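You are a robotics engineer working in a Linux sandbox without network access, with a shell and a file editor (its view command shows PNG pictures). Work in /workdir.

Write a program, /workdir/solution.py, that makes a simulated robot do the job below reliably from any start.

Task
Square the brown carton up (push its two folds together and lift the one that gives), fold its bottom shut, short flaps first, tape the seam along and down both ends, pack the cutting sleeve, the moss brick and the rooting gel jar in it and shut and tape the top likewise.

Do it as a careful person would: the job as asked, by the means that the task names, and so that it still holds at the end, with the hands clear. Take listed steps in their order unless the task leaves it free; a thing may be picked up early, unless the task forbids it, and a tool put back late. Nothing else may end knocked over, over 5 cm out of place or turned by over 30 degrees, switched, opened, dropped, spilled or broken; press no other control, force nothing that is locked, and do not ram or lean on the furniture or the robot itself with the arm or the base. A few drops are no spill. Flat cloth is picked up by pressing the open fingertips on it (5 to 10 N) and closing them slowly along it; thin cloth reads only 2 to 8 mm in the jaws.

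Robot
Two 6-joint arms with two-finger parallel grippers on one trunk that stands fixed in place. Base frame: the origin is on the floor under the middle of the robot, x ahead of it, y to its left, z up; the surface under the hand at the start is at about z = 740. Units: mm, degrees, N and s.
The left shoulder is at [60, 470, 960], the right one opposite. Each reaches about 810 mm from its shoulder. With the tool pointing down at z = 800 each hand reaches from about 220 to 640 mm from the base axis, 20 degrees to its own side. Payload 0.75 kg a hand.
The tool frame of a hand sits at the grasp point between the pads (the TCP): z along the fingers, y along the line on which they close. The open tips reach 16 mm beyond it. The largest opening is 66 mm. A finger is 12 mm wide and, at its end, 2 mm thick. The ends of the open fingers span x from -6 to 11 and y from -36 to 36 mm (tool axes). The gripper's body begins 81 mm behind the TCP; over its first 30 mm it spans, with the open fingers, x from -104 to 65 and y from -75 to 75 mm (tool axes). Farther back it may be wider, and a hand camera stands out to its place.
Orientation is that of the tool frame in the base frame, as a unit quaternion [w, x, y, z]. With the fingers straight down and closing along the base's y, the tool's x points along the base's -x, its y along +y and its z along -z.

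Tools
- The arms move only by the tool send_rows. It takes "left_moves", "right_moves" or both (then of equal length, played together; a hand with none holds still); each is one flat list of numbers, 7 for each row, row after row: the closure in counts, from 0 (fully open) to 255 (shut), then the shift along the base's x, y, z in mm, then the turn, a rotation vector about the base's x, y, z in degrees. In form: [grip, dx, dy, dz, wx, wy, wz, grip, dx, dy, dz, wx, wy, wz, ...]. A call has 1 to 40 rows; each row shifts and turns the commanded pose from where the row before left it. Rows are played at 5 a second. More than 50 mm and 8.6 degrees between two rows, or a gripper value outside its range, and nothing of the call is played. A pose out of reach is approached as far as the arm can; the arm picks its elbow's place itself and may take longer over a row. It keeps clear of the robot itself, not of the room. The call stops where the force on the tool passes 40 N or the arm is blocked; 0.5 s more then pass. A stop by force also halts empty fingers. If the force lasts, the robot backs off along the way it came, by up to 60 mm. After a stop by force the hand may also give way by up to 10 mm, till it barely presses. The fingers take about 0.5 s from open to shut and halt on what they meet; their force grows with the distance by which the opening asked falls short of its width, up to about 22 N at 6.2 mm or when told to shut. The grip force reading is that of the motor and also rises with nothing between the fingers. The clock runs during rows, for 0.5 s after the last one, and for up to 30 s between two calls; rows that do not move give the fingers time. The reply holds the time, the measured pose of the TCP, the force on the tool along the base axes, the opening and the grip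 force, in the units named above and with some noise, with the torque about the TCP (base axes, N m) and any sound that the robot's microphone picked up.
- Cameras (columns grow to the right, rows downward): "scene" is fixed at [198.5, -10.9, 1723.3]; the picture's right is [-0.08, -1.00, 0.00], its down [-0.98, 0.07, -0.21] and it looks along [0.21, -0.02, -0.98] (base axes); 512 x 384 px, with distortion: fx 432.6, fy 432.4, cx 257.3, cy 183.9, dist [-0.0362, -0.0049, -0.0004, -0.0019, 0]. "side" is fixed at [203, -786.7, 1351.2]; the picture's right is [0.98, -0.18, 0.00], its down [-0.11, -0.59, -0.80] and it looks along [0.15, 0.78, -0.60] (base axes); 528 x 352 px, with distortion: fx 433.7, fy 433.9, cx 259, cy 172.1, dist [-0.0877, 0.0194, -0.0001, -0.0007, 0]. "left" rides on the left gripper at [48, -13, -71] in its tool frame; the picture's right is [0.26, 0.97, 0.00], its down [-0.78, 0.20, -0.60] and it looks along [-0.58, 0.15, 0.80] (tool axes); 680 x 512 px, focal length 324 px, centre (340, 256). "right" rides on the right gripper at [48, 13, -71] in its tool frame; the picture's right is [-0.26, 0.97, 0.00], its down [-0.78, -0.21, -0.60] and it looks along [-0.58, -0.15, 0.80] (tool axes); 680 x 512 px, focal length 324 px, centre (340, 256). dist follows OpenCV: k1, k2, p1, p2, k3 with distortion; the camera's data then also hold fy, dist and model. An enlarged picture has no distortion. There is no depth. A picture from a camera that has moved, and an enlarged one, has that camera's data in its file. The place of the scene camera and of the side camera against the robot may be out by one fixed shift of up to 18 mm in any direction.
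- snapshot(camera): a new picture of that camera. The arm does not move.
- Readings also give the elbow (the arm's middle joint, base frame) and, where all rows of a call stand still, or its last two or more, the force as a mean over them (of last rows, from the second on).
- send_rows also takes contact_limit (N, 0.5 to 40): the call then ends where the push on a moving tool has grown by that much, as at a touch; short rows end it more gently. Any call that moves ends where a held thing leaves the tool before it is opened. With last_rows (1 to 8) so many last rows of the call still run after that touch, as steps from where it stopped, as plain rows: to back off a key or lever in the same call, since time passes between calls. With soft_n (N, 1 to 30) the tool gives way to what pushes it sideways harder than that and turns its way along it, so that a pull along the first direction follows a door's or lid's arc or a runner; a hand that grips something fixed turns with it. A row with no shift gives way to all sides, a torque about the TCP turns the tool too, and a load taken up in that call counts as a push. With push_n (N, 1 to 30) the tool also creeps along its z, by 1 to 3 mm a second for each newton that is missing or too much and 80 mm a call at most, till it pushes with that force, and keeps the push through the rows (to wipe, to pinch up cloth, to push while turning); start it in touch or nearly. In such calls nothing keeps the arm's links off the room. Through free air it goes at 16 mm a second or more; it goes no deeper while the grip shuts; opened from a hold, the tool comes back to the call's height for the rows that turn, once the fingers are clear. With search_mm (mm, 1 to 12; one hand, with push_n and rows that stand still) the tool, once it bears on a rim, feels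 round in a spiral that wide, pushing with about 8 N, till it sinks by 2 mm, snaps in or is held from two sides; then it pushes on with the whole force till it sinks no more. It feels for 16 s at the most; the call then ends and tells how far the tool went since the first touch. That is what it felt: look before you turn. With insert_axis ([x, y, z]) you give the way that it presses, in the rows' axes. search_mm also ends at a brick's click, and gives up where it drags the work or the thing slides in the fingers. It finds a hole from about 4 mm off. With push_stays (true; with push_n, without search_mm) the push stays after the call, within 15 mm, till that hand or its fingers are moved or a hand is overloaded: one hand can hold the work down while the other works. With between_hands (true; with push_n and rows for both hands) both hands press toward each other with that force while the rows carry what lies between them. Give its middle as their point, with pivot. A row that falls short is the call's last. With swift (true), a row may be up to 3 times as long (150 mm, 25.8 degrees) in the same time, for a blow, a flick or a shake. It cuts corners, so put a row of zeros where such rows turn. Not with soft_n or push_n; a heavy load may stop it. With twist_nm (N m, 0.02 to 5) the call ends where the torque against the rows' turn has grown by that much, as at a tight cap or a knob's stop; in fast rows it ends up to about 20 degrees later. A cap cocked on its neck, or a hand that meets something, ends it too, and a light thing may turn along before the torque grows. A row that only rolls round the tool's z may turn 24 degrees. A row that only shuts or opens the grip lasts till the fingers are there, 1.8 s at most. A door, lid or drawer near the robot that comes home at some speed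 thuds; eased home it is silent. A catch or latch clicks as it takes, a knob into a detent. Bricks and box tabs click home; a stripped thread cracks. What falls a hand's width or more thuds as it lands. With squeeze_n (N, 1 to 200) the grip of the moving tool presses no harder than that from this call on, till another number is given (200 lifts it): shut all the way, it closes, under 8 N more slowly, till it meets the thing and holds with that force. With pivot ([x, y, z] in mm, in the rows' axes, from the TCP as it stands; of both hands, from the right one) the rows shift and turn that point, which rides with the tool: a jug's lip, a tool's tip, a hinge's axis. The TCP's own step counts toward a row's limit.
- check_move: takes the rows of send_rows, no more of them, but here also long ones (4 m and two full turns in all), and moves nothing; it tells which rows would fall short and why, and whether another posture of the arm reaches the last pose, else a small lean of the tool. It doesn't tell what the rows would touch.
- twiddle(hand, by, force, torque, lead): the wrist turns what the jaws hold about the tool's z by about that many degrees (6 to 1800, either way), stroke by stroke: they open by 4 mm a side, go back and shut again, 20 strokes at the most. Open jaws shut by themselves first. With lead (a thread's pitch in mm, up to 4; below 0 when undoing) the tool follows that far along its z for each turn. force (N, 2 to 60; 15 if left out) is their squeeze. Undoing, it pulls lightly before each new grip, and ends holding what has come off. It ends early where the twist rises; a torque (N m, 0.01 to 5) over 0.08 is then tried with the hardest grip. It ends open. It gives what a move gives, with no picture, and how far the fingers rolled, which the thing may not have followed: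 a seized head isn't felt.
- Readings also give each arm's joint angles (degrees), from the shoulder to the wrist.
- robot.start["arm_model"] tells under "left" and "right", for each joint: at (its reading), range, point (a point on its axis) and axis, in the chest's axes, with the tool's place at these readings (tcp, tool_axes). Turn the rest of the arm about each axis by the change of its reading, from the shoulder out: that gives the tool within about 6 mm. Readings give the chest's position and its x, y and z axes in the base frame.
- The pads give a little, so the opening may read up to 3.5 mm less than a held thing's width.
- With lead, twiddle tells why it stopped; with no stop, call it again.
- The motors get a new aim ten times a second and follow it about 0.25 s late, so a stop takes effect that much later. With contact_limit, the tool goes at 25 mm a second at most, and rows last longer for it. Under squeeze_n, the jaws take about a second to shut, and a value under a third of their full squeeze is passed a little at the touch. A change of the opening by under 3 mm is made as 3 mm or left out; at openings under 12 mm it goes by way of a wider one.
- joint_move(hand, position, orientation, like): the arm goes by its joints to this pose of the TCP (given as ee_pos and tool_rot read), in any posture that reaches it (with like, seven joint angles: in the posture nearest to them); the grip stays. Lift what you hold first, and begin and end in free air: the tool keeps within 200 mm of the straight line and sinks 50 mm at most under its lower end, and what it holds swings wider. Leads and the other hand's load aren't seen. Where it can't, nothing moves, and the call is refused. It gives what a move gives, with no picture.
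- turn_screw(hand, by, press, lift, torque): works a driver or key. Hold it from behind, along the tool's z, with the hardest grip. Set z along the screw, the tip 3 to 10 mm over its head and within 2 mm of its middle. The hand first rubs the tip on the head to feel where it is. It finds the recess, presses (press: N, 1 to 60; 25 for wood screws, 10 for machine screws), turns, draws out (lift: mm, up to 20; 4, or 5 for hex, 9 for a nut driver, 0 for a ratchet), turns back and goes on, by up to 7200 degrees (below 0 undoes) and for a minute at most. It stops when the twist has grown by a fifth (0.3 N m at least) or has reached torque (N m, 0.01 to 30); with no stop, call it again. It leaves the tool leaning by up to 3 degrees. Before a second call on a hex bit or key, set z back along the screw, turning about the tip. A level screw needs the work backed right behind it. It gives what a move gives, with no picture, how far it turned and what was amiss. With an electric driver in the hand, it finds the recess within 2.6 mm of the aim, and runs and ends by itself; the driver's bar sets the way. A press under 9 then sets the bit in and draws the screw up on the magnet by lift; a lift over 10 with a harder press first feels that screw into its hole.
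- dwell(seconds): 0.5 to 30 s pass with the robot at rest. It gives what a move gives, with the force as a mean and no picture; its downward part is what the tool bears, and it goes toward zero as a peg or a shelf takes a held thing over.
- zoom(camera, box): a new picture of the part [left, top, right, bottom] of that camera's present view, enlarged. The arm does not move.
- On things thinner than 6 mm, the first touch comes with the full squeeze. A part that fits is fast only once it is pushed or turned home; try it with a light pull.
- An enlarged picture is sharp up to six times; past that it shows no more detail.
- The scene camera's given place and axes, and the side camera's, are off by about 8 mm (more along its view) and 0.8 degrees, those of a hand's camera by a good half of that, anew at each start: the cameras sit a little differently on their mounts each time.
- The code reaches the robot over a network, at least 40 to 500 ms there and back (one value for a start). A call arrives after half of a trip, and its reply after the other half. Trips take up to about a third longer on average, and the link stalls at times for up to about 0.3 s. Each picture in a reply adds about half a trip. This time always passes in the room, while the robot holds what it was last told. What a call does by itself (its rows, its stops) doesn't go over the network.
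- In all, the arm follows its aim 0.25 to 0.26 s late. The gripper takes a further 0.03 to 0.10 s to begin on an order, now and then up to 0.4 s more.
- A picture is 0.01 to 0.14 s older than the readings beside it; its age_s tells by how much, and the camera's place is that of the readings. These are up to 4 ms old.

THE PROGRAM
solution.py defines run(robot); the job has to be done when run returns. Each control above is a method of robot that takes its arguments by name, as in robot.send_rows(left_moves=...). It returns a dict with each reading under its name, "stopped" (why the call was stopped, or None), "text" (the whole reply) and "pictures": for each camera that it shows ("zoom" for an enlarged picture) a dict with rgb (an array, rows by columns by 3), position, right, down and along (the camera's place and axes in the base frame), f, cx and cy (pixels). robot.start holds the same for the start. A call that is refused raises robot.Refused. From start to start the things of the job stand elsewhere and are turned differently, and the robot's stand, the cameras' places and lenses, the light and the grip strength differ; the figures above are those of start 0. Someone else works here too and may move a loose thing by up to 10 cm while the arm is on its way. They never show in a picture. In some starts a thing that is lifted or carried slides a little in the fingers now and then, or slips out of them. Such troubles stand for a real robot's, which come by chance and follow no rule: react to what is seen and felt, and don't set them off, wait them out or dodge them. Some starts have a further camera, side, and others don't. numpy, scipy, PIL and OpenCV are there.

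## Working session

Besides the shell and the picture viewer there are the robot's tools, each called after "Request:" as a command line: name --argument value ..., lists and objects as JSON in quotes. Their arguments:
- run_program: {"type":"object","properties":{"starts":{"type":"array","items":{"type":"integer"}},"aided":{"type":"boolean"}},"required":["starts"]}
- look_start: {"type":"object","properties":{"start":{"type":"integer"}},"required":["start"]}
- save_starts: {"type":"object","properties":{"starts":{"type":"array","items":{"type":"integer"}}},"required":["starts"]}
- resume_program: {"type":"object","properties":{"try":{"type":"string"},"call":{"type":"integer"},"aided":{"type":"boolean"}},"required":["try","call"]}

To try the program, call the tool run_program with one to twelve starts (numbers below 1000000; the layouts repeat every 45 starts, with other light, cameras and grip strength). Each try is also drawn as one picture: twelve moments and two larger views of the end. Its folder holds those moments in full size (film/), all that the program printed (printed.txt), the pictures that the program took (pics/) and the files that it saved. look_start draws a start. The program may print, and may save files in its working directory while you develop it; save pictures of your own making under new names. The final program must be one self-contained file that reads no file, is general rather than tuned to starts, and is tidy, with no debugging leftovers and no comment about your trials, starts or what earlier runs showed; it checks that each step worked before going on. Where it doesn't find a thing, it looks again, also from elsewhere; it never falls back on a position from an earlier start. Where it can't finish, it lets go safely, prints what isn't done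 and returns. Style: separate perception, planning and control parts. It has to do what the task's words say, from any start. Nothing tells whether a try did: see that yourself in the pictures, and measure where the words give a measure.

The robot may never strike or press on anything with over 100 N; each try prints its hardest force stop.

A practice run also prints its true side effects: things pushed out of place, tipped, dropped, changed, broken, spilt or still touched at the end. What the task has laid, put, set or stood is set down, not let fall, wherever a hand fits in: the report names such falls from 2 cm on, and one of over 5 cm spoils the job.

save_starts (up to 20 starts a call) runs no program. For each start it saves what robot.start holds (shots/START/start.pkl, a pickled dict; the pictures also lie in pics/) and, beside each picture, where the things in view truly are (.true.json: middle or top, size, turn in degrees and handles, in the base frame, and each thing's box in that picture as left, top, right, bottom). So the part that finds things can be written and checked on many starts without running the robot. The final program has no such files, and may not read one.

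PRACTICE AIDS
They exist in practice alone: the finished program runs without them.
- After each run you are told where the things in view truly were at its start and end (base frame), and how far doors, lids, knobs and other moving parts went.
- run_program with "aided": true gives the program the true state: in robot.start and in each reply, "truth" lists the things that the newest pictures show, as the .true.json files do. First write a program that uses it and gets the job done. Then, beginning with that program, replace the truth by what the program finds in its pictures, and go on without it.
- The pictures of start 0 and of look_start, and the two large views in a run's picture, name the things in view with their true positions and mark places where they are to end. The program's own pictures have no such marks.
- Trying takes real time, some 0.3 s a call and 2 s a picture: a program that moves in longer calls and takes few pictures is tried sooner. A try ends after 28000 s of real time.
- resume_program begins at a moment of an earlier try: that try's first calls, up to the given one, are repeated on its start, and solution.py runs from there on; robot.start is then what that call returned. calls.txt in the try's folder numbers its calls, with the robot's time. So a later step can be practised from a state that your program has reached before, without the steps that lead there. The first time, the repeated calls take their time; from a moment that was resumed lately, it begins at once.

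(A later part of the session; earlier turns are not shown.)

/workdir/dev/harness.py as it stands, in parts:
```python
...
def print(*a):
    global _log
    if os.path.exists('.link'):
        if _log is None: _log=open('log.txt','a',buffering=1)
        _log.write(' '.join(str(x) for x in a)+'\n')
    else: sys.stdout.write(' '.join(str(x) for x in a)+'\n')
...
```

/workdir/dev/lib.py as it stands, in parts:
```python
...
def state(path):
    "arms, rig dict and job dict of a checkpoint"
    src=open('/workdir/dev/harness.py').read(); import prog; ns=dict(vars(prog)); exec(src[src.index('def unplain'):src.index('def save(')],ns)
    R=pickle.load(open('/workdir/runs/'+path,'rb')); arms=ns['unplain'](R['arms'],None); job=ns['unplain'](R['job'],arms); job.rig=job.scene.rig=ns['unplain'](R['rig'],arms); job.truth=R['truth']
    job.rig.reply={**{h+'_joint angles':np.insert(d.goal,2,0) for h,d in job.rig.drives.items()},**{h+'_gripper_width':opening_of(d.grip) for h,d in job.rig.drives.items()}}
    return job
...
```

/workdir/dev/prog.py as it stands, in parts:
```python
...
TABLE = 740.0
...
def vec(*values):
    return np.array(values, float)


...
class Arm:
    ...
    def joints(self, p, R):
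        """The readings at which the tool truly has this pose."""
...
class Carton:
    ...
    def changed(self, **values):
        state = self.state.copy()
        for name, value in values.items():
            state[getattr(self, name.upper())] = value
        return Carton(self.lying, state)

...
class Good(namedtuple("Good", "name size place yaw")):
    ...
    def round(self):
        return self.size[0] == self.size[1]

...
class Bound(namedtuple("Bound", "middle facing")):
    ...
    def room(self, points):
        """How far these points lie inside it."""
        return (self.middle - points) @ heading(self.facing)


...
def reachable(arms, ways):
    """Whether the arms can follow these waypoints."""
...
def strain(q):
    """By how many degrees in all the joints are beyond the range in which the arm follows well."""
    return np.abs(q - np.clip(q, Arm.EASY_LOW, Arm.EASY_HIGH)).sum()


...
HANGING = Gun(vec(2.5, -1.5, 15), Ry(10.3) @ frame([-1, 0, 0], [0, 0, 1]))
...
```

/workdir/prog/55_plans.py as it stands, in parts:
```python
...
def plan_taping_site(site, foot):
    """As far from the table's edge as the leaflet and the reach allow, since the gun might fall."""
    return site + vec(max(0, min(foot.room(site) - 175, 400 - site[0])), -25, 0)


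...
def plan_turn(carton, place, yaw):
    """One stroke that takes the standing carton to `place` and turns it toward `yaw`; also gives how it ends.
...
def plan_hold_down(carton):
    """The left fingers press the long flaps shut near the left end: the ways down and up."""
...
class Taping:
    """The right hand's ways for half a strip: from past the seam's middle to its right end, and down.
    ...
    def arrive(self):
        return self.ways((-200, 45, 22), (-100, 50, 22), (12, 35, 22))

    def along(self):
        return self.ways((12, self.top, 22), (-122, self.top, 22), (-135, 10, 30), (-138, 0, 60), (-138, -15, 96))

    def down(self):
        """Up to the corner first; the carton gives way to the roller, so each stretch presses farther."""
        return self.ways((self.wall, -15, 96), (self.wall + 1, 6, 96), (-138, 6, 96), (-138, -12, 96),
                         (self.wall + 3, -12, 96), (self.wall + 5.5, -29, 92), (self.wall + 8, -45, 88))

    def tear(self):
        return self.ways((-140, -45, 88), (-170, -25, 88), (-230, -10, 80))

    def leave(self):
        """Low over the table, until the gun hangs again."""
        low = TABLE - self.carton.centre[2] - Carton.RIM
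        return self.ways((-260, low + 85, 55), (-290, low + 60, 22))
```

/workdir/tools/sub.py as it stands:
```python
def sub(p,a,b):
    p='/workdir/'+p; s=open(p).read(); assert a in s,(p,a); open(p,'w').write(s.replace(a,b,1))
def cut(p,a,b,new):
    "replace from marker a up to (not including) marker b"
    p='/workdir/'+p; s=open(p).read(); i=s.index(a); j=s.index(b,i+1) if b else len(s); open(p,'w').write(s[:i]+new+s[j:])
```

```bash
cd /workdir && cat prog/00_head.py prog/20_arm.py prog/30_things.py && cat dev/lib.py && cat dev/harness.py && cat go.sh dev/build.sh
```

```text
"""Square a flat carton up, shut and tape its bottom, pack three goods in it, shut and tape its top.

Parts: geometry, models (arms and things), perception, planning, control, and the job itself.
Units are mm, degrees and N, in the robot's base frame unless a name says otherwise.
"""
import contextlib
import itertools
import re
from collections import namedtuple

import cv2
import numpy as np
from numpy.linalg import norm
from scipy.spatial.transform import Rotation

HANDS = ("left", "right")
SIDE = {"left": 1, "right": -1}
OTHER = {"left": "right", "right": "left"}
OPEN, SHUT = 0, 255
JAW = 66.0
TIP = 16.0
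TABLE = 740.0


class Setback(Exception):
    """A step did not go as planned; it may be tried again."""


class Unreachable(Setback):
    """The arm cannot take a pose, or finds no free way to it."""


class Stopped(Setback):
    """The robot ended a move early."""


class GiveUp(Exception):
    """The job cannot be finished."""


# ======================================================================================
# Models: the arms
# ======================================================================================

class Arm:
    """Kinematics of one arm. Joint angles are always those that the motors read.

    `errors` holds what lies between the readings and the truth: joint offsets, the camera's
    mount, the arm's base, and each joint's give under the arm's weight.
    """

    UPPER, CRANK, FORE, HAND = np.hypot(300, 60), atand(60, 300), 300.0, 199.8
    LOW = vec(-170, -100, 32, -172, 20, -172)
    HIGH = vec(170, 66, 172, 172, 123, 172)
    EASY_LOW, EASY_HIGH = vec(-100, -85, 45, -135, 32, -160), vec(100, 54, 142, 135, 112, 160)
    ERROR_SPREAD = np.r_[0.7, 0.7, 1.0, 2.5, 2.5, 2.5, 4, 4, 4, 0.5, 0.5, 0.5,
                         4, 4, 8, 0.4, 0.4, 0.4, 0.01, 0.6, 0.6, 1.0, 1.0, 0.01]

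    def __init__(self, hand, start):
        self.hand, self.mirror = hand, -SIDE[hand]
        self.shoulder = vec(*start["chest position"]) + start["arm_model"][hand]["point"][1]
        self.errors = np.zeros(24)
        picture = start["pictures"][hand]
        p, R = self.nominal(self.reading(start))
        self.eye = (picture["position"] - p) @ R
        self.eye_axes = R.T @ frame(picture["along"], picture["right"])

    def reading(self, reply):
        return np.delete(vec(*reply[self.hand + "_joint angles"]), 2)

    def links(self, q):
        """Elbow, wrist, and the axes of base, forearm and tool of the ideal arm."""
        base = Rz(self.mirror * q[..., 0])
        elbow = self.shoulder + (base @ Ry(q[..., 1] + self.CRANK))[..., 2] * self.UPPER
        fore = base @ Ry(q[..., 1] + q[..., 2]) @ Rz(self.mirror * q[..., 3])
        tool = fore @ Ry(q[..., 4]) @ Rz(self.mirror * q[..., 5])
        return elbow, elbow + fore[..., 2] * self.FORE, base, fore, tool

    def nominal(self, q):
        _, wrist, _, _, tool = self.links(q)
        return wrist + tool[..., 2] * self.HAND, tool

    def solve(self, p, R):
        """Joint angles of the ideal arm for a tool pose, elbow up and wrist bent forward."""
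        w = p - R[:, 2] * self.HAND - self.shoulder
        cosine = (w @ w - self.UPPER ** 2 - self.FORE ** 2) / (2 * self.UPPER * self.FORE)
        if abs(cosine) > 1:
            raise Unreachable(f"the {self.hand} arm does not reach {p.round()}")
        bend = np.degrees(np.arccos(cosine))
        rise = atand(norm(w[:2]), w[2]) - atand(self.FORE * sind(bend), self.UPPER + self.FORE * cosine)
        swing = atand(w[1], w[0])
        M = (Rz(swing) @ Ry(rise + bend)).T @ R
        return vec(self.mirror * swing, rise - self.CRANK, bend + self.CRANK,
                   self.mirror * atand(M[1, 2], M[0, 2]), atand(norm(M[:2, 2]), M[2, 2]),
                   self.mirror * atand(M[2, 1], -M[2, 0]))

    def levers(self, q):
        """The share of the arm's weight that each joint bears."""
        elbow, wrist, base, fore, tool = self.links(q)
        hand = wrist + tool[..., 2] * 100

        def lever(axis, reach):
            return (axis[..., 1] * reach[..., 0] - axis[..., 0] * reach[..., 1]) / 400

        none = np.zeros(q.shape[:-1])
        return np.stack([none, lever(base[..., 1], 0.4 * elbow + 0.6 * hand - self.shoulder),
                         lever(base[..., 1], 0.7 * (hand - elbow)),
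                         lever(fore[..., 2] * self.mirror, hand - wrist),
                         lever(fore[..., 1], hand - wrist), none], axis=-1)

    def give(self, point):
        """By how many mm the tool at `point` gives to each newton of an upright push."""
        return norm((point - self.shoulder)[:2]) ** 2 / 4e5

    def pose(self, q, errors=None):
        """Where the tool truly is at these readings."""
        e = self.errors if errors is None else errors
        p, R = self.nominal(q + e[:6] + e[18:] * self.levers(q))
        tilt = rotation(e[15:18])
        return (p - self.shoulder) @ tilt.T + self.shoulder + e[12:15], tilt @ R

    def mount(self, errors=None):
        e = self.errors if errors is None else errors
        return self.eye + e[6:9], rotation(e[9:12]) @ self.eye_axes

    def camera(self, q, errors=None):
        (p, R), (eye, axes) = self.pose(q, errors), self.mount(errors)
        return p + R @ eye, R @ axes

    def joints(self, p, R):
        """The readings at which the tool truly has this pose."""
        e = self.errors
        tilt = rotation(e[15:18])
        q = self.solve((p - self.shoulder - e[12:15]) @ tilt + self.shoulder, tilt.T @ R)
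        q = q - e[:6] - e[18:] * self.levers(q - e[:6])
        if (q < self.LOW).any() or (q > self.HIGH).any():
            raise Unreachable(f"the {self.hand} arm's joints do not allow {p.round()}")
        return q

    def balls(self, q, opening):
        """Spheres that cover the arm in each posture of `q`: their centres and radii."""
        jaw = opening / 2
        finger = [(2, 1, 10, 6), (2, 4, -3, 9)]
        finger += [(s * x, *rest) for s in (-1, 1) for x, *rest in ((8, 8, -20, 10), (15, 12, -40, 11), (19, 14, -62, 13))]
        hand = [(x, s * (jaw + out), z, r) for s in (-1, 1) for x, out, z, r in finger]
        hand += [(8, y, -96, 23) for y in (-56, -28, 0, 28, 56)]
        hand += [(0, 0, -130, 32), (0, 0, -165, 32), (0, 0, -200, 38), (-40, 0, -128, 20),
                 (-66, 0, -116, 26), (-86, 0, -128, 27), (*self.eye[:2] + [4, 0], -86, 18), (35, 0, -110, 18)]
        hand = np.array(hand)
        p, R = self.pose(q)
        elbow = self.links(q + self.errors[:6])[0]
        wrist = p - R[:, :, 2] * self.HAND
        share = np.linspace(0, 0.86, 7)[:, None]
        centres = [p[:, None] + hand[:, :3] @ R.transpose(0, 2, 1),
                   elbow[:, None] + share * (wrist - elbow)[:, None],
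                   elbow[:, None] + share[1:5] * (self.shoulder - elbow)[:, None]]
        return np.concatenate(centres, axis=1), np.r_[hand[:, 3], 50, [38] * 6, [45] * 4]


# ======================================================================================
# Models: the things
# ======================================================================================

class Carton:
    """A state of the carton.

    Its own x runs along the long walls, y across them and z to the end called upper. Walls and
    flaps are numbered round the tube from the long wall at -y. `shear` is the angle between
    two walls, and a flap's angle is 0 in line with its wall and 90 when shut.
    """

    LONG, SHORT, FLAP, CARD, RIM, LOW_RIM = 220.0, 150.0, 76.0, 3.5, 50.5, 47.0
    DOWN, NEARLY_DOWN, CREASED = 87.0, 72.0, 38.0
    X, Y, Z, YAW, LEAN, SHEAR, UPPER, LOWER = 0, 1, 2, 3, slice(4, 6), 6, slice(7, 11), slice(11, 15)

    def __init__(self, lying, state):
        self.lying, self.state = lying, np.array(state, float)
        self.place, self.yaw, self.shear = self.state[:3], self.state[self.YAW], self.state[self.SHEAR]
        self.upper, self.lower = self.state[self.UPPER], self.state[self.LOWER]
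        self.slant = self.SHORT * heading(self.shear)
        self.R = rotation([*self.state[self.LEAN], 0]) @ Rz(self.yaw) @ Rx(90 * lying)
        self.centre = self.place + self.R @ self.slant / 2 * lying

    @classmethod
    def flat(cls, x, y, yaw):
        """Flat on the table; (x, y) is the middle of the wall that lies lowest."""
        return cls(True, [x, y, TABLE + cls.CARD, yaw, 0, 0, 2] + [0] * 8)

    @classmethod
    def standing(cls, x, y, yaw):
        """Squared, and standing on its open flaps."""
        return cls(False, [x, y, TABLE + cls.RIM + cls.FLAP, yaw, 0, 0, 84] + [0] * 8)

    @classmethod
    def on_its_side(cls, x, y, yaw):
        """Shut at its upper end, and lying on a long wall."""
        return cls(True, [x, y, TABLE + cls.CARD, yaw, 0, 0, 90] + [90] * 4 + [0] * 4)

    @classmethod
    def upright(cls, x, y, yaw):
        """Standing on its shut bottom."""
        return cls(False, [x, y, TABLE + cls.RIM + cls.CARD / 2, yaw, 0, 0, 90] + [0] * 4 + [90] * 4)

    def at(self, x, y, z):
        return self.centre + self.R @ vec(x, y, z)

    def facing(self, yaw):
        """The same standing carton, numbered from whichever long wall brings its yaw nearest to `yaw`."""
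        turns = round((yaw - self.yaw) / 180)
        return self.changed(yaw=self.yaw + 180 * turns, upper=np.roll(self.upper, 2 * turns), lower=np.roll(self.lower, 2 * turns))

    def changed(self, **values):
        state = self.state.copy()
        for name, value in values.items():
            state[getattr(self, name.upper())] = value
        return Carton(self.lying, state)

    def folds(self):
        """The four creases between the walls, at half height."""
        first = -vec(self.LONG, 0, 0) / 2 - self.slant / 2
        steps = [vec(0, 0, 0), vec(self.LONG, 0, 0), vec(self.LONG, 0, 0) + self.slant, self.slant]
        return self.centre + (first + steps) @ self.R.T

    def boxes(self):
        """Twelve panels: each wall, followed by its upper and its lower flap."""
        folds, axis, parts = self.folds(), self.R[:, 2], []
        for i in range(4):
            a, b = folds[i], folds[(i + 1) % 4]
            along, middle, half = unit(b - a), (a + b) / 2, norm(b - a) / 2
            inward, rim = np.cross(axis, along), (self.RIM, self.LOW_RIM)[i % 2]
            middle = middle - inward * self.CARD / 2
            parts.append((middle, np.c_[along, axis, inward], (half, rim, self.CARD / 2)))
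            for end, angle in ((axis, self.upper[i]), (-axis, self.lower[i])):
                out = end * cosd(angle) + inward * sind(angle)
                parts.append((middle + end * rim + out * self.FLAP / 2, np.c_[along, out, np.cross(along, out)],
                              (half - 3, self.FLAP / 2, self.CARD / 2)))
        return Boxes(parts)


def disc(x, y, radius, *heights):
    return np.vstack([RING * radius + (x, y, z) for z in heights])


class Gun(namedtuple("Gun", "p R")):
    """The tape gun. Its origin is where the handle is gripped, x runs toward the head, z along the roll."""

    ROLLER, ROLLER_RADIUS, HALF_WIDTH = vec(217, -32, 0), 13.0, 29.0
    HUB, MIDDLE = vec(114.5, 27, 0), vec(80, 15, 0)
    HANDLE = CUBE * (66, 9.5, 14) - (12, 0, 0)
    CORES = {-1: disc(*HUB[:2], 37, -25), 1: disc(*HUB[:2], 37, 25)}
    ORANGE = (disc(*HUB[:2], 51.5, -25, 25), disc(*ROLLER[:2], 13.5, -24, 24),
              np.vstack([disc(152, 61, 1, -24, 24), disc(226, -23, 1, -24, 24)]))

    @classmethod
    def posed(cls, point, local, yaw, pitch=0.0, roll=0.0):
        """With its own point `local` at `point`; it lies on its plate where pitch and roll are 0."""
        R = Rz(yaw) @ Ry(pitch) @ Rx(roll)
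        return cls(point - R @ local, R)

    @property
    def angles(self):
        """Yaw, pitch and roll."""
        return vec(atand(self.R[1, 0], self.R[0, 0]), atand(-self.R[2, 0], norm(self.R[:2, 0])), atand(self.R[2, 1], self.R[2, 2]))

    def at(self, local):
        return self.p + local @ self.R.T

    def carried(self, p, R):
        """In the base frame, if this is the gun's pose in a tool at `p` and `R`."""
        return Gun(p + R @ self.p, R @ self.R)

    def boxes(self):
        parts = block((-79, -11, -15), (56, 11, 15)) + block((56, -26, -29), (167, 80, 29))
        return (parts + block((167, -47, -29), (232, 45, 29))).placed(self.p, self.R)


class Good(namedtuple("Good", "name size place yaw")):
    """One of the things to pack, lying with `size` along its x, y and z; `place` is under its middle."""

    SIZES = {"cutting sleeve": (140, 42, 38), "moss brick": (85, 52, 32), "rooting gel jar": (48, 48, 40)}

    @property
    def round(self):
        return self.size[0] == self.size[1]

    @property
    def top(self):
        return self.place + up(self.size[2])

    def boxes(self):
        return Boxes([(self.place + up(self.size[2] / 2), Rz(self.yaw), vec(*self.size) / 2)])


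class Bound(namedtuple("Bound", "middle facing")):
    """A straight border of the free table top."""

    def room(self, points):
        """How far these points lie inside it."""
        return (self.middle - points) @ heading(self.facing)


import sys,pickle,time,glob,os; sys.path.insert(0,'/workdir/dev')
from prog import *
np.set_printoptions(precision=1,suppress=True,linewidth=200)
def load(run,name):
    d=pickle.load(open(f'/workdir/runs/{run}/k_{name}.pkl','rb')); V=[]
    for e in d['views']:
        v=object.__new__(View); v.__dict__.update(e); v.rgb=cv2.imdecode(e['rgb'],1); v.hidden=cv2.imdecode(e['hidden'],0); v.image=cv2.GaussianBlur(v.rgb.astype(np.float32),(0,0),0.7)
        v.floor=cv2.imdecode(e['floor'],0)>0 if 'floor' in e else v.hidden>9
        v.arm=object.__new__(Arm); v.arm.__dict__.update(e['arm']); V.append(v)
    d['views']=V; return V,d
def show(ims,cols=3,scale=1.0,out='/workdir/view/a.png'):
    ims=[cv2.resize(np.clip(i,0,255).astype(np.uint8),None,fx=scale,fy=scale,interpolation=cv2.INTER_AREA if scale<1 else cv2.INTER_CUBIC) for i in ims]; ims=[i[:,:,::-1] if i.ndim==3 else np.dstack([i]*3) for i in ims]
    h=max(i.shape[0] for i in ims); w=max(i.shape[1] for i in ims); M=np.zeros((-(-len(ims)//cols)*h,cols*w,3),np.uint8)
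    for k,i in enumerate(ims): M[k//cols*h:k//cols*h+i.shape[0],k%cols*w:k%cols*w+i.shape[1]]=i
    cv2.imwrite(out,M)
def dots(im,uv,col=(0,0,255),r=1):
    for u in np.reshape(uv,(-1,2)):
        if np.abs(u).max()<5000: cv2.circle(im,(int(u[0]*16+.5),int(u[1]*16+.5)),int(r*16),col,-1,cv2.LINE_AA,4)
    return im
import json
def state(path):
    "arms, rig dict and job dict of a checkpoint"
    src=open('/workdir/dev/harness.py').read(); import prog; ns=dict(vars(prog)); exec(src[src.index('def unplain'):src.index('def save(')],ns)
    R=pickle.load(open('/workdir/runs/'+path,'rb')); arms=ns['unplain'](R['arms'],None); job=ns['unplain'](R['job'],arms); job.rig=job.scene.rig=ns['unplain'](R['rig'],arms); job.truth=R['truth']
    job.rig.reply={**{h+'_joint angles':np.insert(d.goal,2,0) for h,d in job.rig.drives.items()},**{h+'_gripper_width':opening_of(d.grip) for h,d in job.rig.drives.items()}}
    return job
def picview(job,f,opening=66):
    j=json.load(open(f[:-4]+'.json')); h='left' if 'left' in f.split('/')[-1] else 'right'; arm=job.rig.arms[h]
    R=frame(j['along'],j['right'])@arm.eye_axes.T; q=arm.solve(vec(*j['position'])-R@arm.eye,R)
    v=View(dict(rgb=cv2.imread(f)[:,:,::-1].copy(),**j),arm,q,opening,([],[])); v.white=job.rig.white(h); return v
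def overlay(v,carton,col=(0,0,255)):
    im=v.rgb.copy(); e=visible_edges(carton.boxes(),v,6); return dots(im,e.pixel,col,1.2)
# ---------------- dev harness
import os, sys, pickle, time, traceback, base64
np.set_printoptions(precision=1, suppress=True, linewidth=200)
_log=None
def print(*a):
    global _log
    if os.path.exists('.link'):
        if _log is None: _log=open('log.txt','a',buffering=1)
        _log.write(' '.join(str(x) for x in a)+'\n')
    else: sys.stdout.write(' '.join(str(x) for x in a)+'\n')
class Spy:
    def __init__(s,r,n=0): s.r=r; s.n=n; s.start=r.start; s.Refused=r.Refused; s.truth={}; s.fresh={}; s.upd(r.start)
    def upd(s,r):
        if r.get('truth'): s.fresh={t['name'].replace('brown carton ',''):t for t in r['truth']}; s.truth.update(s.fresh)
    def __getattr__(s,k):
        f=getattr(s.r,k)
        def g(**kw):
            if k=='send_rows' and DROP and DROP[0] in DROP[2].laden and DROP[0]+'_moves' in kw:
                key=DROP[0]+'_moves'; n=len(kw[key])//7
                if n>=DROP[1]:
                    m=DROP[1]; kw[key]=kw[key][:7*m]+[0]*7*2+[255,0,0,0,0,0,0]; kw[key]=kw[key][-280:]; r=dict(f(**kw)); s.n+=1
                    r['stopped']=f'stopped in row {m} ({DROP[0]} hand): the held thing left the tool; INJECTED'; print(f'[{s.n}] DROPPED at',DROP[2].pose(DROP[0])[0].round(),'->',np.round(r[DROP[0]+'_ee_pos'])); DROP.clear(); return r
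                DROP[1]-=n
            r=f(**kw); s.n+=1; s.upd(r)
            if r.get('stopped'): print(f'[{s.n}] STOPPED',r['stopped'][:200])
            if 'thud' in r['text']: print(f'[{s.n}] thud')
            return r
        return g
SPY=None
DROP=[]
RESUMES=[]
def vdump(v): return dict(rgb=cv2.imencode('.png',v.rgb)[1],hidden=cv2.imencode('.png',v.hidden)[1],floor=cv2.imencode('.png',v.floor.astype(np.uint8))[1],**{k:x for k,x in v.__dict__.items() if k not in('rgb','image','hidden','arm','floor')},arm=v.arm.__dict__)
def keep(name,views,**more): pickle.dump(dict(views=[vdump(v) for v in views],truth=SPY.truth,**more),open(f'k_{name}.pkl','wb'))
def plain(o):
    if isinstance(o,dict): return {k:plain(v) for k,v in o.items()}
    if isinstance(o,list): return [plain(v) for v in o]
    if isinstance(o,tuple): return ('@nt',type(o).__name__,[plain(v) for v in o]) if hasattr(o,'_fields') else tuple(plain(v) for v in o)
    if isinstance(o,Arm) and plain.short: return ('@arm',o.hand)
    if type(o).__name__ in globals() and globals()[type(o).__name__] is type(o): return ('@obj',type(o).__name__,plain({k:v for k,v in o.__dict__.items() if k not in('robot','reply','rig')}))
    return o
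def unplain(o,arms):
    if isinstance(o,dict): return {k:unplain(v,arms) for k,v in o.items()}
    if isinstance(o,list): return [unplain(v,arms) for v in o]
    if isinstance(o,tuple):
        if o and isinstance(o[0],str) and o[0]=='@nt': return globals()[o[1]](*unplain(o[2],arms))
        if o and isinstance(o[0],str) and o[0]=='@arm': return arms[o[1]]
        if o and isinstance(o[0],str) and o[0]=='@obj': x=object.__new__(globals()[o[1]]); x.__dict__.update(unplain(o[2],arms)); return x
        return tuple(unplain(v,arms) for v in o)
    return o
def save(job,tag,done):
    plain.short=False; A=plain(job.rig.arms); plain.short=True
    pickle.dump(dict(arms=A,rig=plain(job.rig),job=plain(job),n=SPY.n,done=done,truth=SPY.truth,gauge=GAUGE),open(f'st_{tag}.pkl','wb'))
def truth_line(all=False):
    o=[]
    for n,t in sorted(SPY.fresh.items()):
        if n.endswith("wall") or "leaflet" in n: continue
        if "now" in t:
            if abs(t['now'])>=0.5: o.append(''.join(w[0] if w not in('back','bottom') else w[:2] for w in n.split())+f"={t['now']:.0f}")
        elif 'yaw' in t and 'centre' in t and 'tilt' in t: o.append(f"{n.split()[-1]}{[int(x) for x in t['centre']]} y{t['yaw']:.0f} t{t['tilt']:.0f}")
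    return ' '.join(o)
def peek(tag=''):
    SPY.snapshot(camera='scene'); print(f'[{SPY.n}]',tag,'| TRUE',truth_line())
def lags(rig,*a): print(f'[{SPY.n}]',*a,*[f"{h[0]} lag {rig.lag(h)} w {rig.opening(h)}" for h in HANDS])
GAUGE=[]
def gauge(job=None):
    if not GAUGE:
        t=SPY.truth['brown carton']; GAUGE.extend((vec(*t['centre'][:2],0),job.carton.place*(1,1,0),job.carton.yaw-t['yaw'])); print('gauge',GAUGE[1]-GAUGE[0],round(GAUGE[2],1))
    a,b,w=GAUGE; return lambda p:Rz(w)@(vec(*p)-a)+b
def true_carton(like):
    """the truth as a Carton numbered like `like`"""
    T=SPY.fresh; g=gauge(); t=T.get('brown carton')
    if t is None or (like.lying and like.upper[0]>45): return None
    p=g(t['centre'])
    if like.lying: return like.changed(x=p[0],y=p[1],z=p[2]+1.75,yaw=t['yaw']+GAUGE[2],shear=T.get('left wall',T.get('right wall',{'now':np.nan}))['now'])
    if abs(t['tilt']-90)>20: return None
    yaw=like.yaw+wrap(t['yaw']+GAUGE[2]-like.yaw,180); s=np.sign((like.centre-p)@heading(yaw+90)); c=p+s*(heading(yaw+like.shear)*75+heading(yaw+90)*1.75)
    U=np.full(4,np.nan); D=U.copy()
    for n,f in T.items():
        if 'flap' in n:
            l=(g(f['pivot'])-c)@Rz(yaw); i=(0 if l[1]<0 else 2) if n.split()[0] in('front','back') else (1 if l[0]>0 else 3); (U if l[2]>0 else D)[i]=f['now']
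    return like.changed(x=c[0],y=c[1],z=c[2],yaw=yaw,upper=U,lower=D)
def true_held(p,R):
    t=SPY.truth['red tape gun']; g=gauge(); c=g(t['centre'])
    d=unit(c-g(t['handles'][0])); z=unit(np.cross(d,R[:,1])); G=np.c_[d,np.cross(z,d),z]@Rz(-10.9); return Gun(R.T@(c+G@vec(-81.3,-17.9,0)-p),R.T@G)
def aided(): return bool(SPY.truth) and bool(GAUGE)
def after(owner,name):
    def deco(log):
        f=owner[name] if isinstance(owner,dict) else getattr(owner,name)
        def g(*a,**k):
            r=f(*a,**k)
            try: log(r,*a,**k)
            except Exception as e: print('log error',name,repr(e))
            return r
        owner.__setitem__(name,g) if isinstance(owner,dict) else setattr(owner,name,g)
    return deco
def before(owner,name):
    f=getattr(owner,name)
    def g(self,*a,**k):
        print(f'[{SPY.n}] >',name,*[x for x in a if isinstance(x,(str,int,float))]); return f(self,*a,**k)
    setattr(owner,name,g)
for _n in 'put_aside stow slide_flat turn roll fold_short_flaps fold_flaps lift_gun return_gun tape_half stand_up open_up recover'.split(): before(Job,_n)
G=globals()
@after(G,'locate_carton')
def _(r,views,guesses):
    carton,share=r; t=None
    if aided(): SPY.snapshot(camera='scene'); t=true_carton(carton)
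    keep(f'o{SPY.n}',views,guesses=[(g.lying,g.state) for g in guesses],true=None if t is None else (t.lying,t.state),est=(carton.lying,carton.state))
    if t is None: print(f'[{SPY.n}] EST',int(carton.lying),carton.state[[0,1,2,3,6]],carton.upper,round(share,2),truth_line() if aided() else ''); return
    e=(carton.state-t.state)[[0,1,2,3,6]]; f=carton.upper-t.upper
    print(f'[{SPY.n}] EST',int(carton.lying),carton.state[[0,1,2,3,6]],carton.upper,round(share,2),*(('ERR',e,f) if np.abs(e).max()>3 or np.nanmax(np.abs(f))>4 else ()))
@after(G,'has_moved')
def _(r,views,carton):
    keep(f'h{SPY.n}',views,guess=(carton.lying,carton.state),said=r)
    if r: print(f'[{SPY.n}] MOVED')
@after(G,'find_good')
def _(r,name,size,views,middle,reach,screens=None):
    good,score=r; t=SPY.truth.get(name) or next((v for k,v in SPY.truth.items() if name in k),None)
    keep(f'f{SPY.n}_{name.split()[-1]}',views,args=(name,size,middle,reach),screens=None if screens is None else list(screens))
    print(f'[{SPY.n}]',name.split()[-1],good.place,round(good.yaw,1),round(score,2),*(('err',(good.place-gauge()(t['centre']))[:2],round(wrap(good.yaw-t['yaw']-GAUGE[2],180),1),'z',t['centre'][2],'tilt',t['tilt']) if aided() and t else ()))
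@after(G,'fit_gun')
def _(r,views,guess=None,free=False):
    gun,score=r; t=SPY.truth.get('red tape gun'); keep(f'u{SPY.n}',views)
    if gun is None: return print('no gun')
    print(f'[{SPY.n}] gun',gun.p,gun.angles,round(score,2),*(('err',gun.at(vec(81.3,17.9,0))-gauge()(t['centre'])) if aided() and t else ()))
@after(G,'find_held_gun')
def _(r,view,tool,guess):
    held,score=r; H=None
    if aided(): SPY.snapshot(camera='scene'); H=true_held(*tool)
    keep(f'g{SPY.n}',[view],held=None if H is None else tuple(H),tool=tool,guess=tuple(guess))
    print(f'[{SPY.n}] held',held.p,held.at(Gun.ROLLER),round(score,2),*(('true',H.p,H.at(Gun.ROLLER)) if H else ()))
@after(G,'bare_length')
def _(r,view,carton,side):
    keep(f'b{SPY.n}',[view],carton=(carton.lying,carton.state),side=side); print(f'[{SPY.n}] bare',r)
@after(Job,'observe')
def _(r,job):
    if not job.rig.laden: save(job,f'c{SPY.n}',STEP[0])
STEP=[0]
TRACE=[0]
@after(Rig,'play')
def _(r,rig,tracks,*a,**k):
    for h in tracks:
        d=rig.q(h)-rig.drives[h].goal
        if np.abs(d).max()>6: print(f'[{SPY.n}] OFF',h,'q',rig.q(h).round(),'goal',rig.drives[h].goal.round())
    if TRACE[0]:
        line=' '.join(f"{h[0]} p{rig.goal(h).p.round().astype(int)} lag{rig.lag(h).round().astype(int)} F{np.round(rig.reply[h+'_wrist_force']).astype(int)} w{rig.opening(h):.0f}" for h in tracks)+' '+','.join(sorted(set(rig.heard))); rig.heard.clear()
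        if TRACE[0]>1 and SPY.truth:
            SPY.snapshot(camera='scene'); t=SPY.truth['brown carton']; w=SPY.fresh.get('left wall',SPY.fresh.get('right wall',{'now':np.nan}))['now']
            line+=f" | {gauge()(t['centre']).round().astype(int)} y{t['yaw']:.0f} t{t['tilt']:.0f} s{w:.0f}"
        print(f'[{SPY.n}]',line)
def run(robot):
    global SPY,T0
    T0=time.time(); R=min(RESUMES,key=lambda r:abs(r['time']-robot.start['time_s']),default=None); SPY=Spy(robot,R['n'] if R else 0); done=0
    if R:
        arms=unplain(R['arms'],None); job=unplain(R['job'],arms); job.rig=job.scene.rig=unplain(R['rig'],arms); job.rig.robot=SPY; job.rig.reply=robot.start
        job.__dict__.setdefault('gun_astray',False); job.gun_home=job.gun_home or job.scene.gun; done=R['done']; SPY.truth={**R['truth'],**SPY.truth} if SPY.truth or robot.start.get('truth') is not None else {}; GAUGE.extend(R['gauge'])
    else: job=Job(SPY)
    try:
        if 'experiment' in globals() and R: return experiment(job)
        for i,(name,what) in enumerate(Job.STEPS):
            if i<done: continue
            STEP[0]=i; print('##',what,'call',SPY.n,'t',round(time.time()-T0),'robot t',job.rig.reply.get('time_s'))
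            getattr(job,name)()
            if i==0 and SPY.truth: gauge(job)
            save(job,f'{i:02d}',i+1)
            if i==globals().get('UNTIL'): break
        else: job.rig.rest(); print('## ALL DONE call',SPY.n,'t',round(time.time()-T0))
        if 'experiment' in globals(): experiment(job)
    except Exception:
        print("## FAILED\n"+"\n".join(l for l in traceback.format_exc().splitlines() if "~~" not in l and "^^" not in l)[-700:]); peek('error')
#!/bin/bash
# go.sh [-s state.pkl] [-u until] [exp.py] : dev build of solution.py
cd /workdir; dev/build.sh; cat dev/prog.py dev/harness.py > solution.py
while [ -n "$1" ]; do case $1 in
 -s) python - "$2" >> solution.py <<'P'
import sys,base64,pickle
b=open(sys.argv[1],'rb').read(); import os; n=pickle.loads(b)['n']; t=[float(l.split()[1]) for l in open(os.path.dirname(sys.argv[1])+'/calls.txt') if l.split()[0]==str(n)][0]
print("RESUMES.append(dict(pickle.loads(base64.b64decode(%r)),time=%r))"%(base64.b64encode(b),t)); sys.stderr.write('%s: resume at call %d\n'%(sys.argv[1],n))
P
 shift;;
 -u) echo "UNTIL=$2" >> solution.py; shift;;
 *) cat $1 >> solution.py;;
esac; shift; done
python -m pyflakes dev/prog.py 2>/dev/null; python -c "import ast;ast.parse(open('solution.py').read())"
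#!/bin/bash
# build.sh : final program -> dev/prog.py
cd /workdir; cat prog/*.py > dev/prog.py
```

```bash
cd /workdir && dev/build.sh && cat > dev/t_site.py <<'E'
from lib import *
job=state('107_start71/st_03.pkl'); arms=job.rig.arms
for kind in ('standing','upright'):
  for x in (370,385,395,405,415,425):
    line=[]
    for y in (-60,-40,-22):
      for yaw in (84,90,96):
        c=getattr(Carton,kind)(x,y,yaw)
        t=Taping(c,HANGING); bad=''
        for nm in ('arrive','along','down','tear','leave'):
            for i,w in enumerate(getattr(t,nm)()):
                try: arms['right'].joints(w.p,w.R)
                except Unreachable as e: bad+=f'{nm[:2]}{i}'
        if not reachable(arms,{'left':plan_hold_down(c)[0]}): bad+='L'
        line.append(bad or '.')
    print(kind,x,line)
E
cd dev && python t_site.py
```

```text
standing 370 ['.', '.', '.', '.', '.', '.', '.', '.', '.']
standing 385 ['.', '.', '.', '.', '.', '.', '.', '.', 'ar2']
standing 395 ['.', '.', '.', '.', '.', '.', '.', 'ar2', 'ar2']
standing 405 ['.', '.', '.', '.', '.', 'ar2', 'ar2', 'ar2', 'ar2']
standing 415 ['.', '.', '.', '.', 'ar2', 'ar2', 'ar2', 'ar2', 'ar2']
standing 425 ['.', '.', 'ar2', 'ar2', 'ar2', 'ar2', 'ar2', 'ar2', 'ar2al0']
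upright 370 ['.', '.', '.', '.', '.', '.', '.', '.', '.']
upright 385 ['.', '.', '.', '.', '.', '.', '.', '.', '.']
upright 395 ['.', '.', '.', '.', '.', '.', '.', '.', '.']
upright 405 ['.', '.', '.', '.', '.', '.', '.', '.', '.']
upright 415 ['.', '.', '.', '.', '.', '.', '.', '.', '.']
upright 425 ['.', '.', '.', '.', '.', '.', '.', '.', '.']
```

```bash
cd /workdir && cat > dev/t_site.py <<'E'
from lib import *
job=state('107_start71/st_03.pkl'); arms=job.rig.arms
for kind in ('standing','upright'):
  for x,y in ((370,-40),(370,-55),(385,-40),(385,-55),(385,-65),(400,-55),(400,-65)):
        c=getattr(Carton,kind)(x,y,90)
        t=Taping(c,HANGING); W=t.arrive()+t.along()+t.down()+t.tear()+t.leave()
        Q=np.array([arms['right'].joints(w.p,w.R) for w in W])
        L=np.array([arms['left'].joints(w.p,w.R) for w in plan_hold_down(c)[0]])
        s=[]
        for yaw in (90,135,180,225):
            ways,_=plan_turn(c.changed(yaw=yaw),vec(x,y,TABLE),270); s.append(reachable(arms,ways) and round(max(strain(arms[h].joints(w.p,w.R)) for h in ways for w in ways[h])))
        print(kind,x,y,'elbow',Q[:,2].min().round(),Q[:,2].max().round(),'strain',max(map(strain,Q)).round(),'left',L[:,2].min().round(),max(map(strain,L)).round(),s)
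E
cd dev && python t_site.py
```

```text
standing 370 -40 elbow 46.0 133.0 strain 0.0 left 91.0 0.0 [5, 3, 4, 3]
standing 370 -55 elbow 51.0 132.0 strain 0.0 left 89.0 0.0 [6, 2, 4, 2]
standing 385 -40 elbow 42.0 130.0 strain 3.0 left 88.0 0.0 [4, 2, 2, 2]
standing 385 -55 elbow 47.0 129.0 strain 0.0 left 86.0 0.0 [4, 0, 3, 1]
standing 385 -65 elbow 50.0 128.0 strain 0.0 left 84.0 0.0 [5, 3, 3, 0]
standing 400 -55 elbow 42.0 126.0 strain 3.0 left 82.0 0.0 [3, 10, 1, 7]
standing 400 -65 elbow 45.0 125.0 strain 0.0 left 80.0 0.0 [3, 18, 1, 14]
upright 370 -40 elbow 70.0 131.0 strain 0.0 left 99.0 0.0 [6, 5, 6, 5]
upright 370 -55 elbow 73.0 130.0 strain 0.0 left 97.0 0.0 [7, 4, 7, 4]
upright 385 -40 elbow 67.0 128.0 strain 0.0 left 96.0 0.0 [5, 4, 5, 4]
upright 385 -55 elbow 70.0 127.0 strain 0.0 left 94.0 0.0 [6, 4, 6, 4]
upright 385 -65 elbow 72.0 126.0 strain 0.0 left 92.0 0.0 [7, 6, 6, 5]
upright 400 -55 elbow 67.0 124.0 strain 0.0 left 91.0 0.0 [5, 11, 5, 8]
upright 400 -65 elbow 69.0 123.0 strain 0.0 left 89.0 0.0 [6, 17, 5, 13]
```

```bash
cd /workdir && PYTHONPATH=tools python - <<'E'
from sub import *
sub('prog/55_plans.py',"return site + vec(max(0, min(foot.room(site) - 175, 400 - site[0])), -25, 0)","return site + vec(max(0, min(foot.room(site) - 175, 385 - site[0])), -38, 0)")
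E
cat exp/drop_gun.py; ls exp | tail -20; ls runs/107_start51 | tr '\n' ' ' | cut -c1-1500; python tools/sum.py 107 | cut -c1-900
```

```text
def experiment(job):
    rig=job.rig; rng=np.random.default_rng(int(rig.reply['time_s']*10))
    job.bring(90, job.scene.taping_site)
    for rows in rng.permutation(np.arange(25,400,55)+rng.integers(0,55,7)):
        DROP[:]=['right',int(rows),rig]; print('## drop after',rows)
        job.bring(90, job.scene.taping_site)
        try: job.tape_half(0)
        except Setback as e:
            print('setback',str(e)[:80]); job.recover(); peek('landed'); save(job,f'd{SPY.n}',4)
        DROP.clear(); job.rescue_gun(); peek('rescued')
    print('## END')
e37.py
e38.py
e39.py
e4.py
e40.py
e5.py
e6.py
e7.py
e8.py
e9.py
f1.py
grip_load.py
grip_watch.py
h1.py
h2.py
h3.py
slow.py
t.py
x.py
x1.py
calls.txt film film.png k_b335.pkl k_b389.pkl k_b391.pkl k_b443.pkl k_b445.pkl k_f100_sleeve.pkl k_f115_sleeve.pkl k_f118_brick.pkl k_f133_brick.pkl k_f138_jar.pkl k_f151_jar.pkl k_f85_brick.pkl k_f85_jar.pkl k_f85_sleeve.pkl k_g306.pkl k_g311.pkl k_g316.pkl k_g416.pkl k_g422.pkl k_g426.pkl k_h158.pkl k_h186.pkl k_h207.pkl k_h223.pkl k_h236.pkl k_h249.pkl k_h264.pkl k_h277.pkl k_h299.pkl k_h342.pkl k_h355.pkl k_h368.pkl k_h381.pkl k_h410.pkl k_o182.pkl k_o200.pkl k_o216.pkl k_o229.pkl k_o242.pkl k_o257.pkl k_o270.pkl k_o283.pkl k_o333.pkl k_o348.pkl k_o361.pkl k_o374.pkl k_o387.pkl k_o441.pkl k_o469.pkl k_o493.pkl k_o517.pkl k_o541.pkl k_o565.pkl k_o72.pkl k_u286.pkl k_u395.pkl k_u454.pkl k_u460.pkl k_u478.pkl k_u484.pkl k_u502.pkl k_u508.pkl k_u526.pkl k_u532.pkl k_u550.pkl k_u556.pkl k_u90.pkl k_u96.pkl log.txt pics printed.txt solution.py st_00.pkl st_01.pkl st_02.pkl st_03.pkl st_c182.pkl st_c200.pkl st_c216.pkl st_c229.pkl st_c242.pkl st_c257.pkl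 st_c270.pkl st_c283.pkl st_c333.pkl st_c348.pkl st_c361.pkl st_c374.pkl st_c387.pkl st_c441.pkl st_c469.pkl st_c493.pkl st_c517.pkl st_c541.pkl st_c565.pkl 
107_start45 {'turn': 20, 'recover': 1, 'tape_half': 5} 155:jar 0.38; 275:share 0.48; 275:ERR [ 1.2 -2. 4. -1. 0. ] [ 1.3 0.4 -1.3 4.1]; 287:MOVED; Trying to turn the carton: the carton is not where it was.; 556:share 0.48; 561:ERR [ 1.3 -1.1 4.5 -0.4 0. ] [ 3.4 -0.4 2. -0.9]; 778:share 0.5; 829:share 0.52; 870:share 0.51; 870:ERR [ 1.5 0.6 -1.5 -0.5 0. ] [-1.6 -0.5 -4. -2. ]; 883:share 0.51; 940:share 0.45; 945:ERR [-0.5 -1.2 3.8 -0.2 0. ] [ 2. -1.7 0.2 -1.3]; ## ALL DONE call 949 t 2565
107_start46 {} 225:STOP row 29 (right hand): the held thing left the tool; 625:STOP row 29 (left hand): the held thing left the tool; ## ALL DONE call 859 t 2267
107_start47 {'tape_half': 5, 'recover': 1} 313:STOP row 7 (right hand): the held thing left the tool; 729:ERR [ 2.2 -2.3 -3.7 0.2 0. ] [-1. 0. 0.3 1. ]; 794:ERR [ 1.1 -2.1 -1.2 0.4 0. ] [-0.1 -1.4 -1.7 -4.2]; ## ALL DONE call 903 t 2273
107_start48 {'slide_flat': 2} 161:jar 0.37; 743:ERR [-0.9 -0.4 2.1 0.7 0. ] [ 0.4 -4.3 0.4 -3.8]; 757:ERR [-0.9 0.2 1.5 0.4 0. ] [ 0.5 -4.1 0.7 -3.7]; 795:ERR [-1.5 0. 3.2 0.1 0. ] [-0.1 -3.4 -0.6 -2.7]; 851:ERR [-0.1 -0. 2.7 0.9 0. ] [ 2.9 -0.5 -1.3 -5. ]; ## ALL DONE call 855 t 2133
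107_start50 {} 221:STOP row 29 (right hand): the held thing left the tool; 348:ERR [-1.1 -0.3 2.2 -0.2 0. ] [ 0.4 2.4 0.2 -5.6]; 363:ERR [-1.2 -0. 1.1 -0. 0. ] [ 0.4 2.4 0.6 -5.3]; 376:ERR [-0.7 0.6 -0.7 0.5 0. ] [-2.8 2.4 0.8 -4.9]; 388:ERR [-1.5 -0.1 1.5 0.6 0. ] [ 1.5 2.4 0.1 -4.6]; 401:ERR [-1.5 -0.2 1.7 0.5 0. ] [ 0. 2.5 0.1 -4.2]; 618:STOP row 29 (right hand): the held thing left the tool; 667:ERR [-3.1 0.1 1.1 0.7 0. ] [ 0. 2.6 0.9 -0.1]; ## ALL DONE call 857 t 2227
107_start51 {'recover': 6} 208:STOP row 29 (right hand): the held thing left the tool; 429:STOP row 14 (right hand): the held thing left the tool; 429:thud; 434:OFF left q [58 2 66 2 88 1] goal [57 1 72 4 86 0]; 443:bare 48; 445:bare 48; Trying to put the tape gun back: the tape gun lies out of reach.; Trying to put the tape gun back: the tape gun lies out of reach.; Trying to put the tape gun back: the tape gun lies out of reach.; Trying to put the tape gun back: the tape gun lies out of reach.; Trying to put the tape gun back: the tape gun lies out of reach.;     raise GiveUp(f"could not {what}"); <run_path>.GiveUp: could not put the tape gun back
107_start53 {'slide_flat': 2} 364:ERR [ 0.1 -1.3 0.5 -0. 0. ] [ 0.3 0.6 1.2 -5.7]; 378:ERR [ 0. 0.2 1.4 -0.2 0. ] [-0.2 0.7 1.1 -5.3]; 391:ERR [ 0.9 0.7 -0.5 -0.6 0. ] [-2.7 0.7 -0.9 -5. ]; 404:ERR [-0.2 0. -0.4 -0.2 0. ] [ 1.3 0.7 0.3 -4.7]; 417:ERR [ 1. 0.4 0.8 -0.1 0. ] [-0.1 0.7 -0.2 -4.4]; 640:ERR [ 2.4 -2.2 3.8 -0.3 0. ] [ 1.3 2.9 -0.8 3.9]; 857:share 0.5; ## ALL DONE call 861 t 2276
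107_start71 {} 215:ERR [ 1.4 -3.5 2.4 -0.5 0. ] [-1. 1.1 -0.6 -0.9]; 221:STOP row 29 (left hand): the held thing left the tool; 291:share 0.52; 342:share 0.44; 342:ERR [ 0. -1.8 4.6 0.1 0. ] [0.1 0.5 1.9 0.2]; 347:ERR [-0.9 -2. 4. 0.2 0. ] [1.5 0.5 0.5 0.2]; 362:ERR [-2.2 0.8 5.1 0.1 0. ] [-0.7 0.5 -0.4 0.2]; 375:ERR [-1. -1.7 1.9 0.2 0. ] [-7.5 0.6 -0.2 0.2]; 396:ERR [ 1.2 -2.5 3.9 0. 0. ] [-0.3 0.7 2.2 0.3]; 455:share 0.44; 455:ERR [ 1. -2.8 5.3 -0.6 0. ] [1.7 0.3 1.1 0.9]; 460:ERR [-1.6 -1.2 5.6 0.2 0. ] [-1.2 0.3 2. 0.9]; 475:share 0.43; 475:ERR [-1. -0.3 4.6 0.5 0. ] [-0.3 0.3 3.9 0.9]; 480:ERR [-0.4 -1.9 4.8 -0.2 0. ] [-3. 0.3 1.2 0.9]; 506:ERR [-0.6 -1.5 3.4 -0.2 0. ] [-1.5 -1.4 2.3 1.2]; 519:ERR [-1.4 -1.5 3.3 0.7 0. ] [-3.2 -1.3 0.9 1.4]; 545:ERR [-0.1 -0.6 3.4 -0.3 0. ] [-1.2 -1.4 1.7 1.6]; 571:ERR [ 0.9 -0.8 3.2 -0.6 0. ] [-1. -1. 2.2 1.7]; 604:ERR [ 1.6 -0.3 3.2 -0.8 0. ] [-1
```

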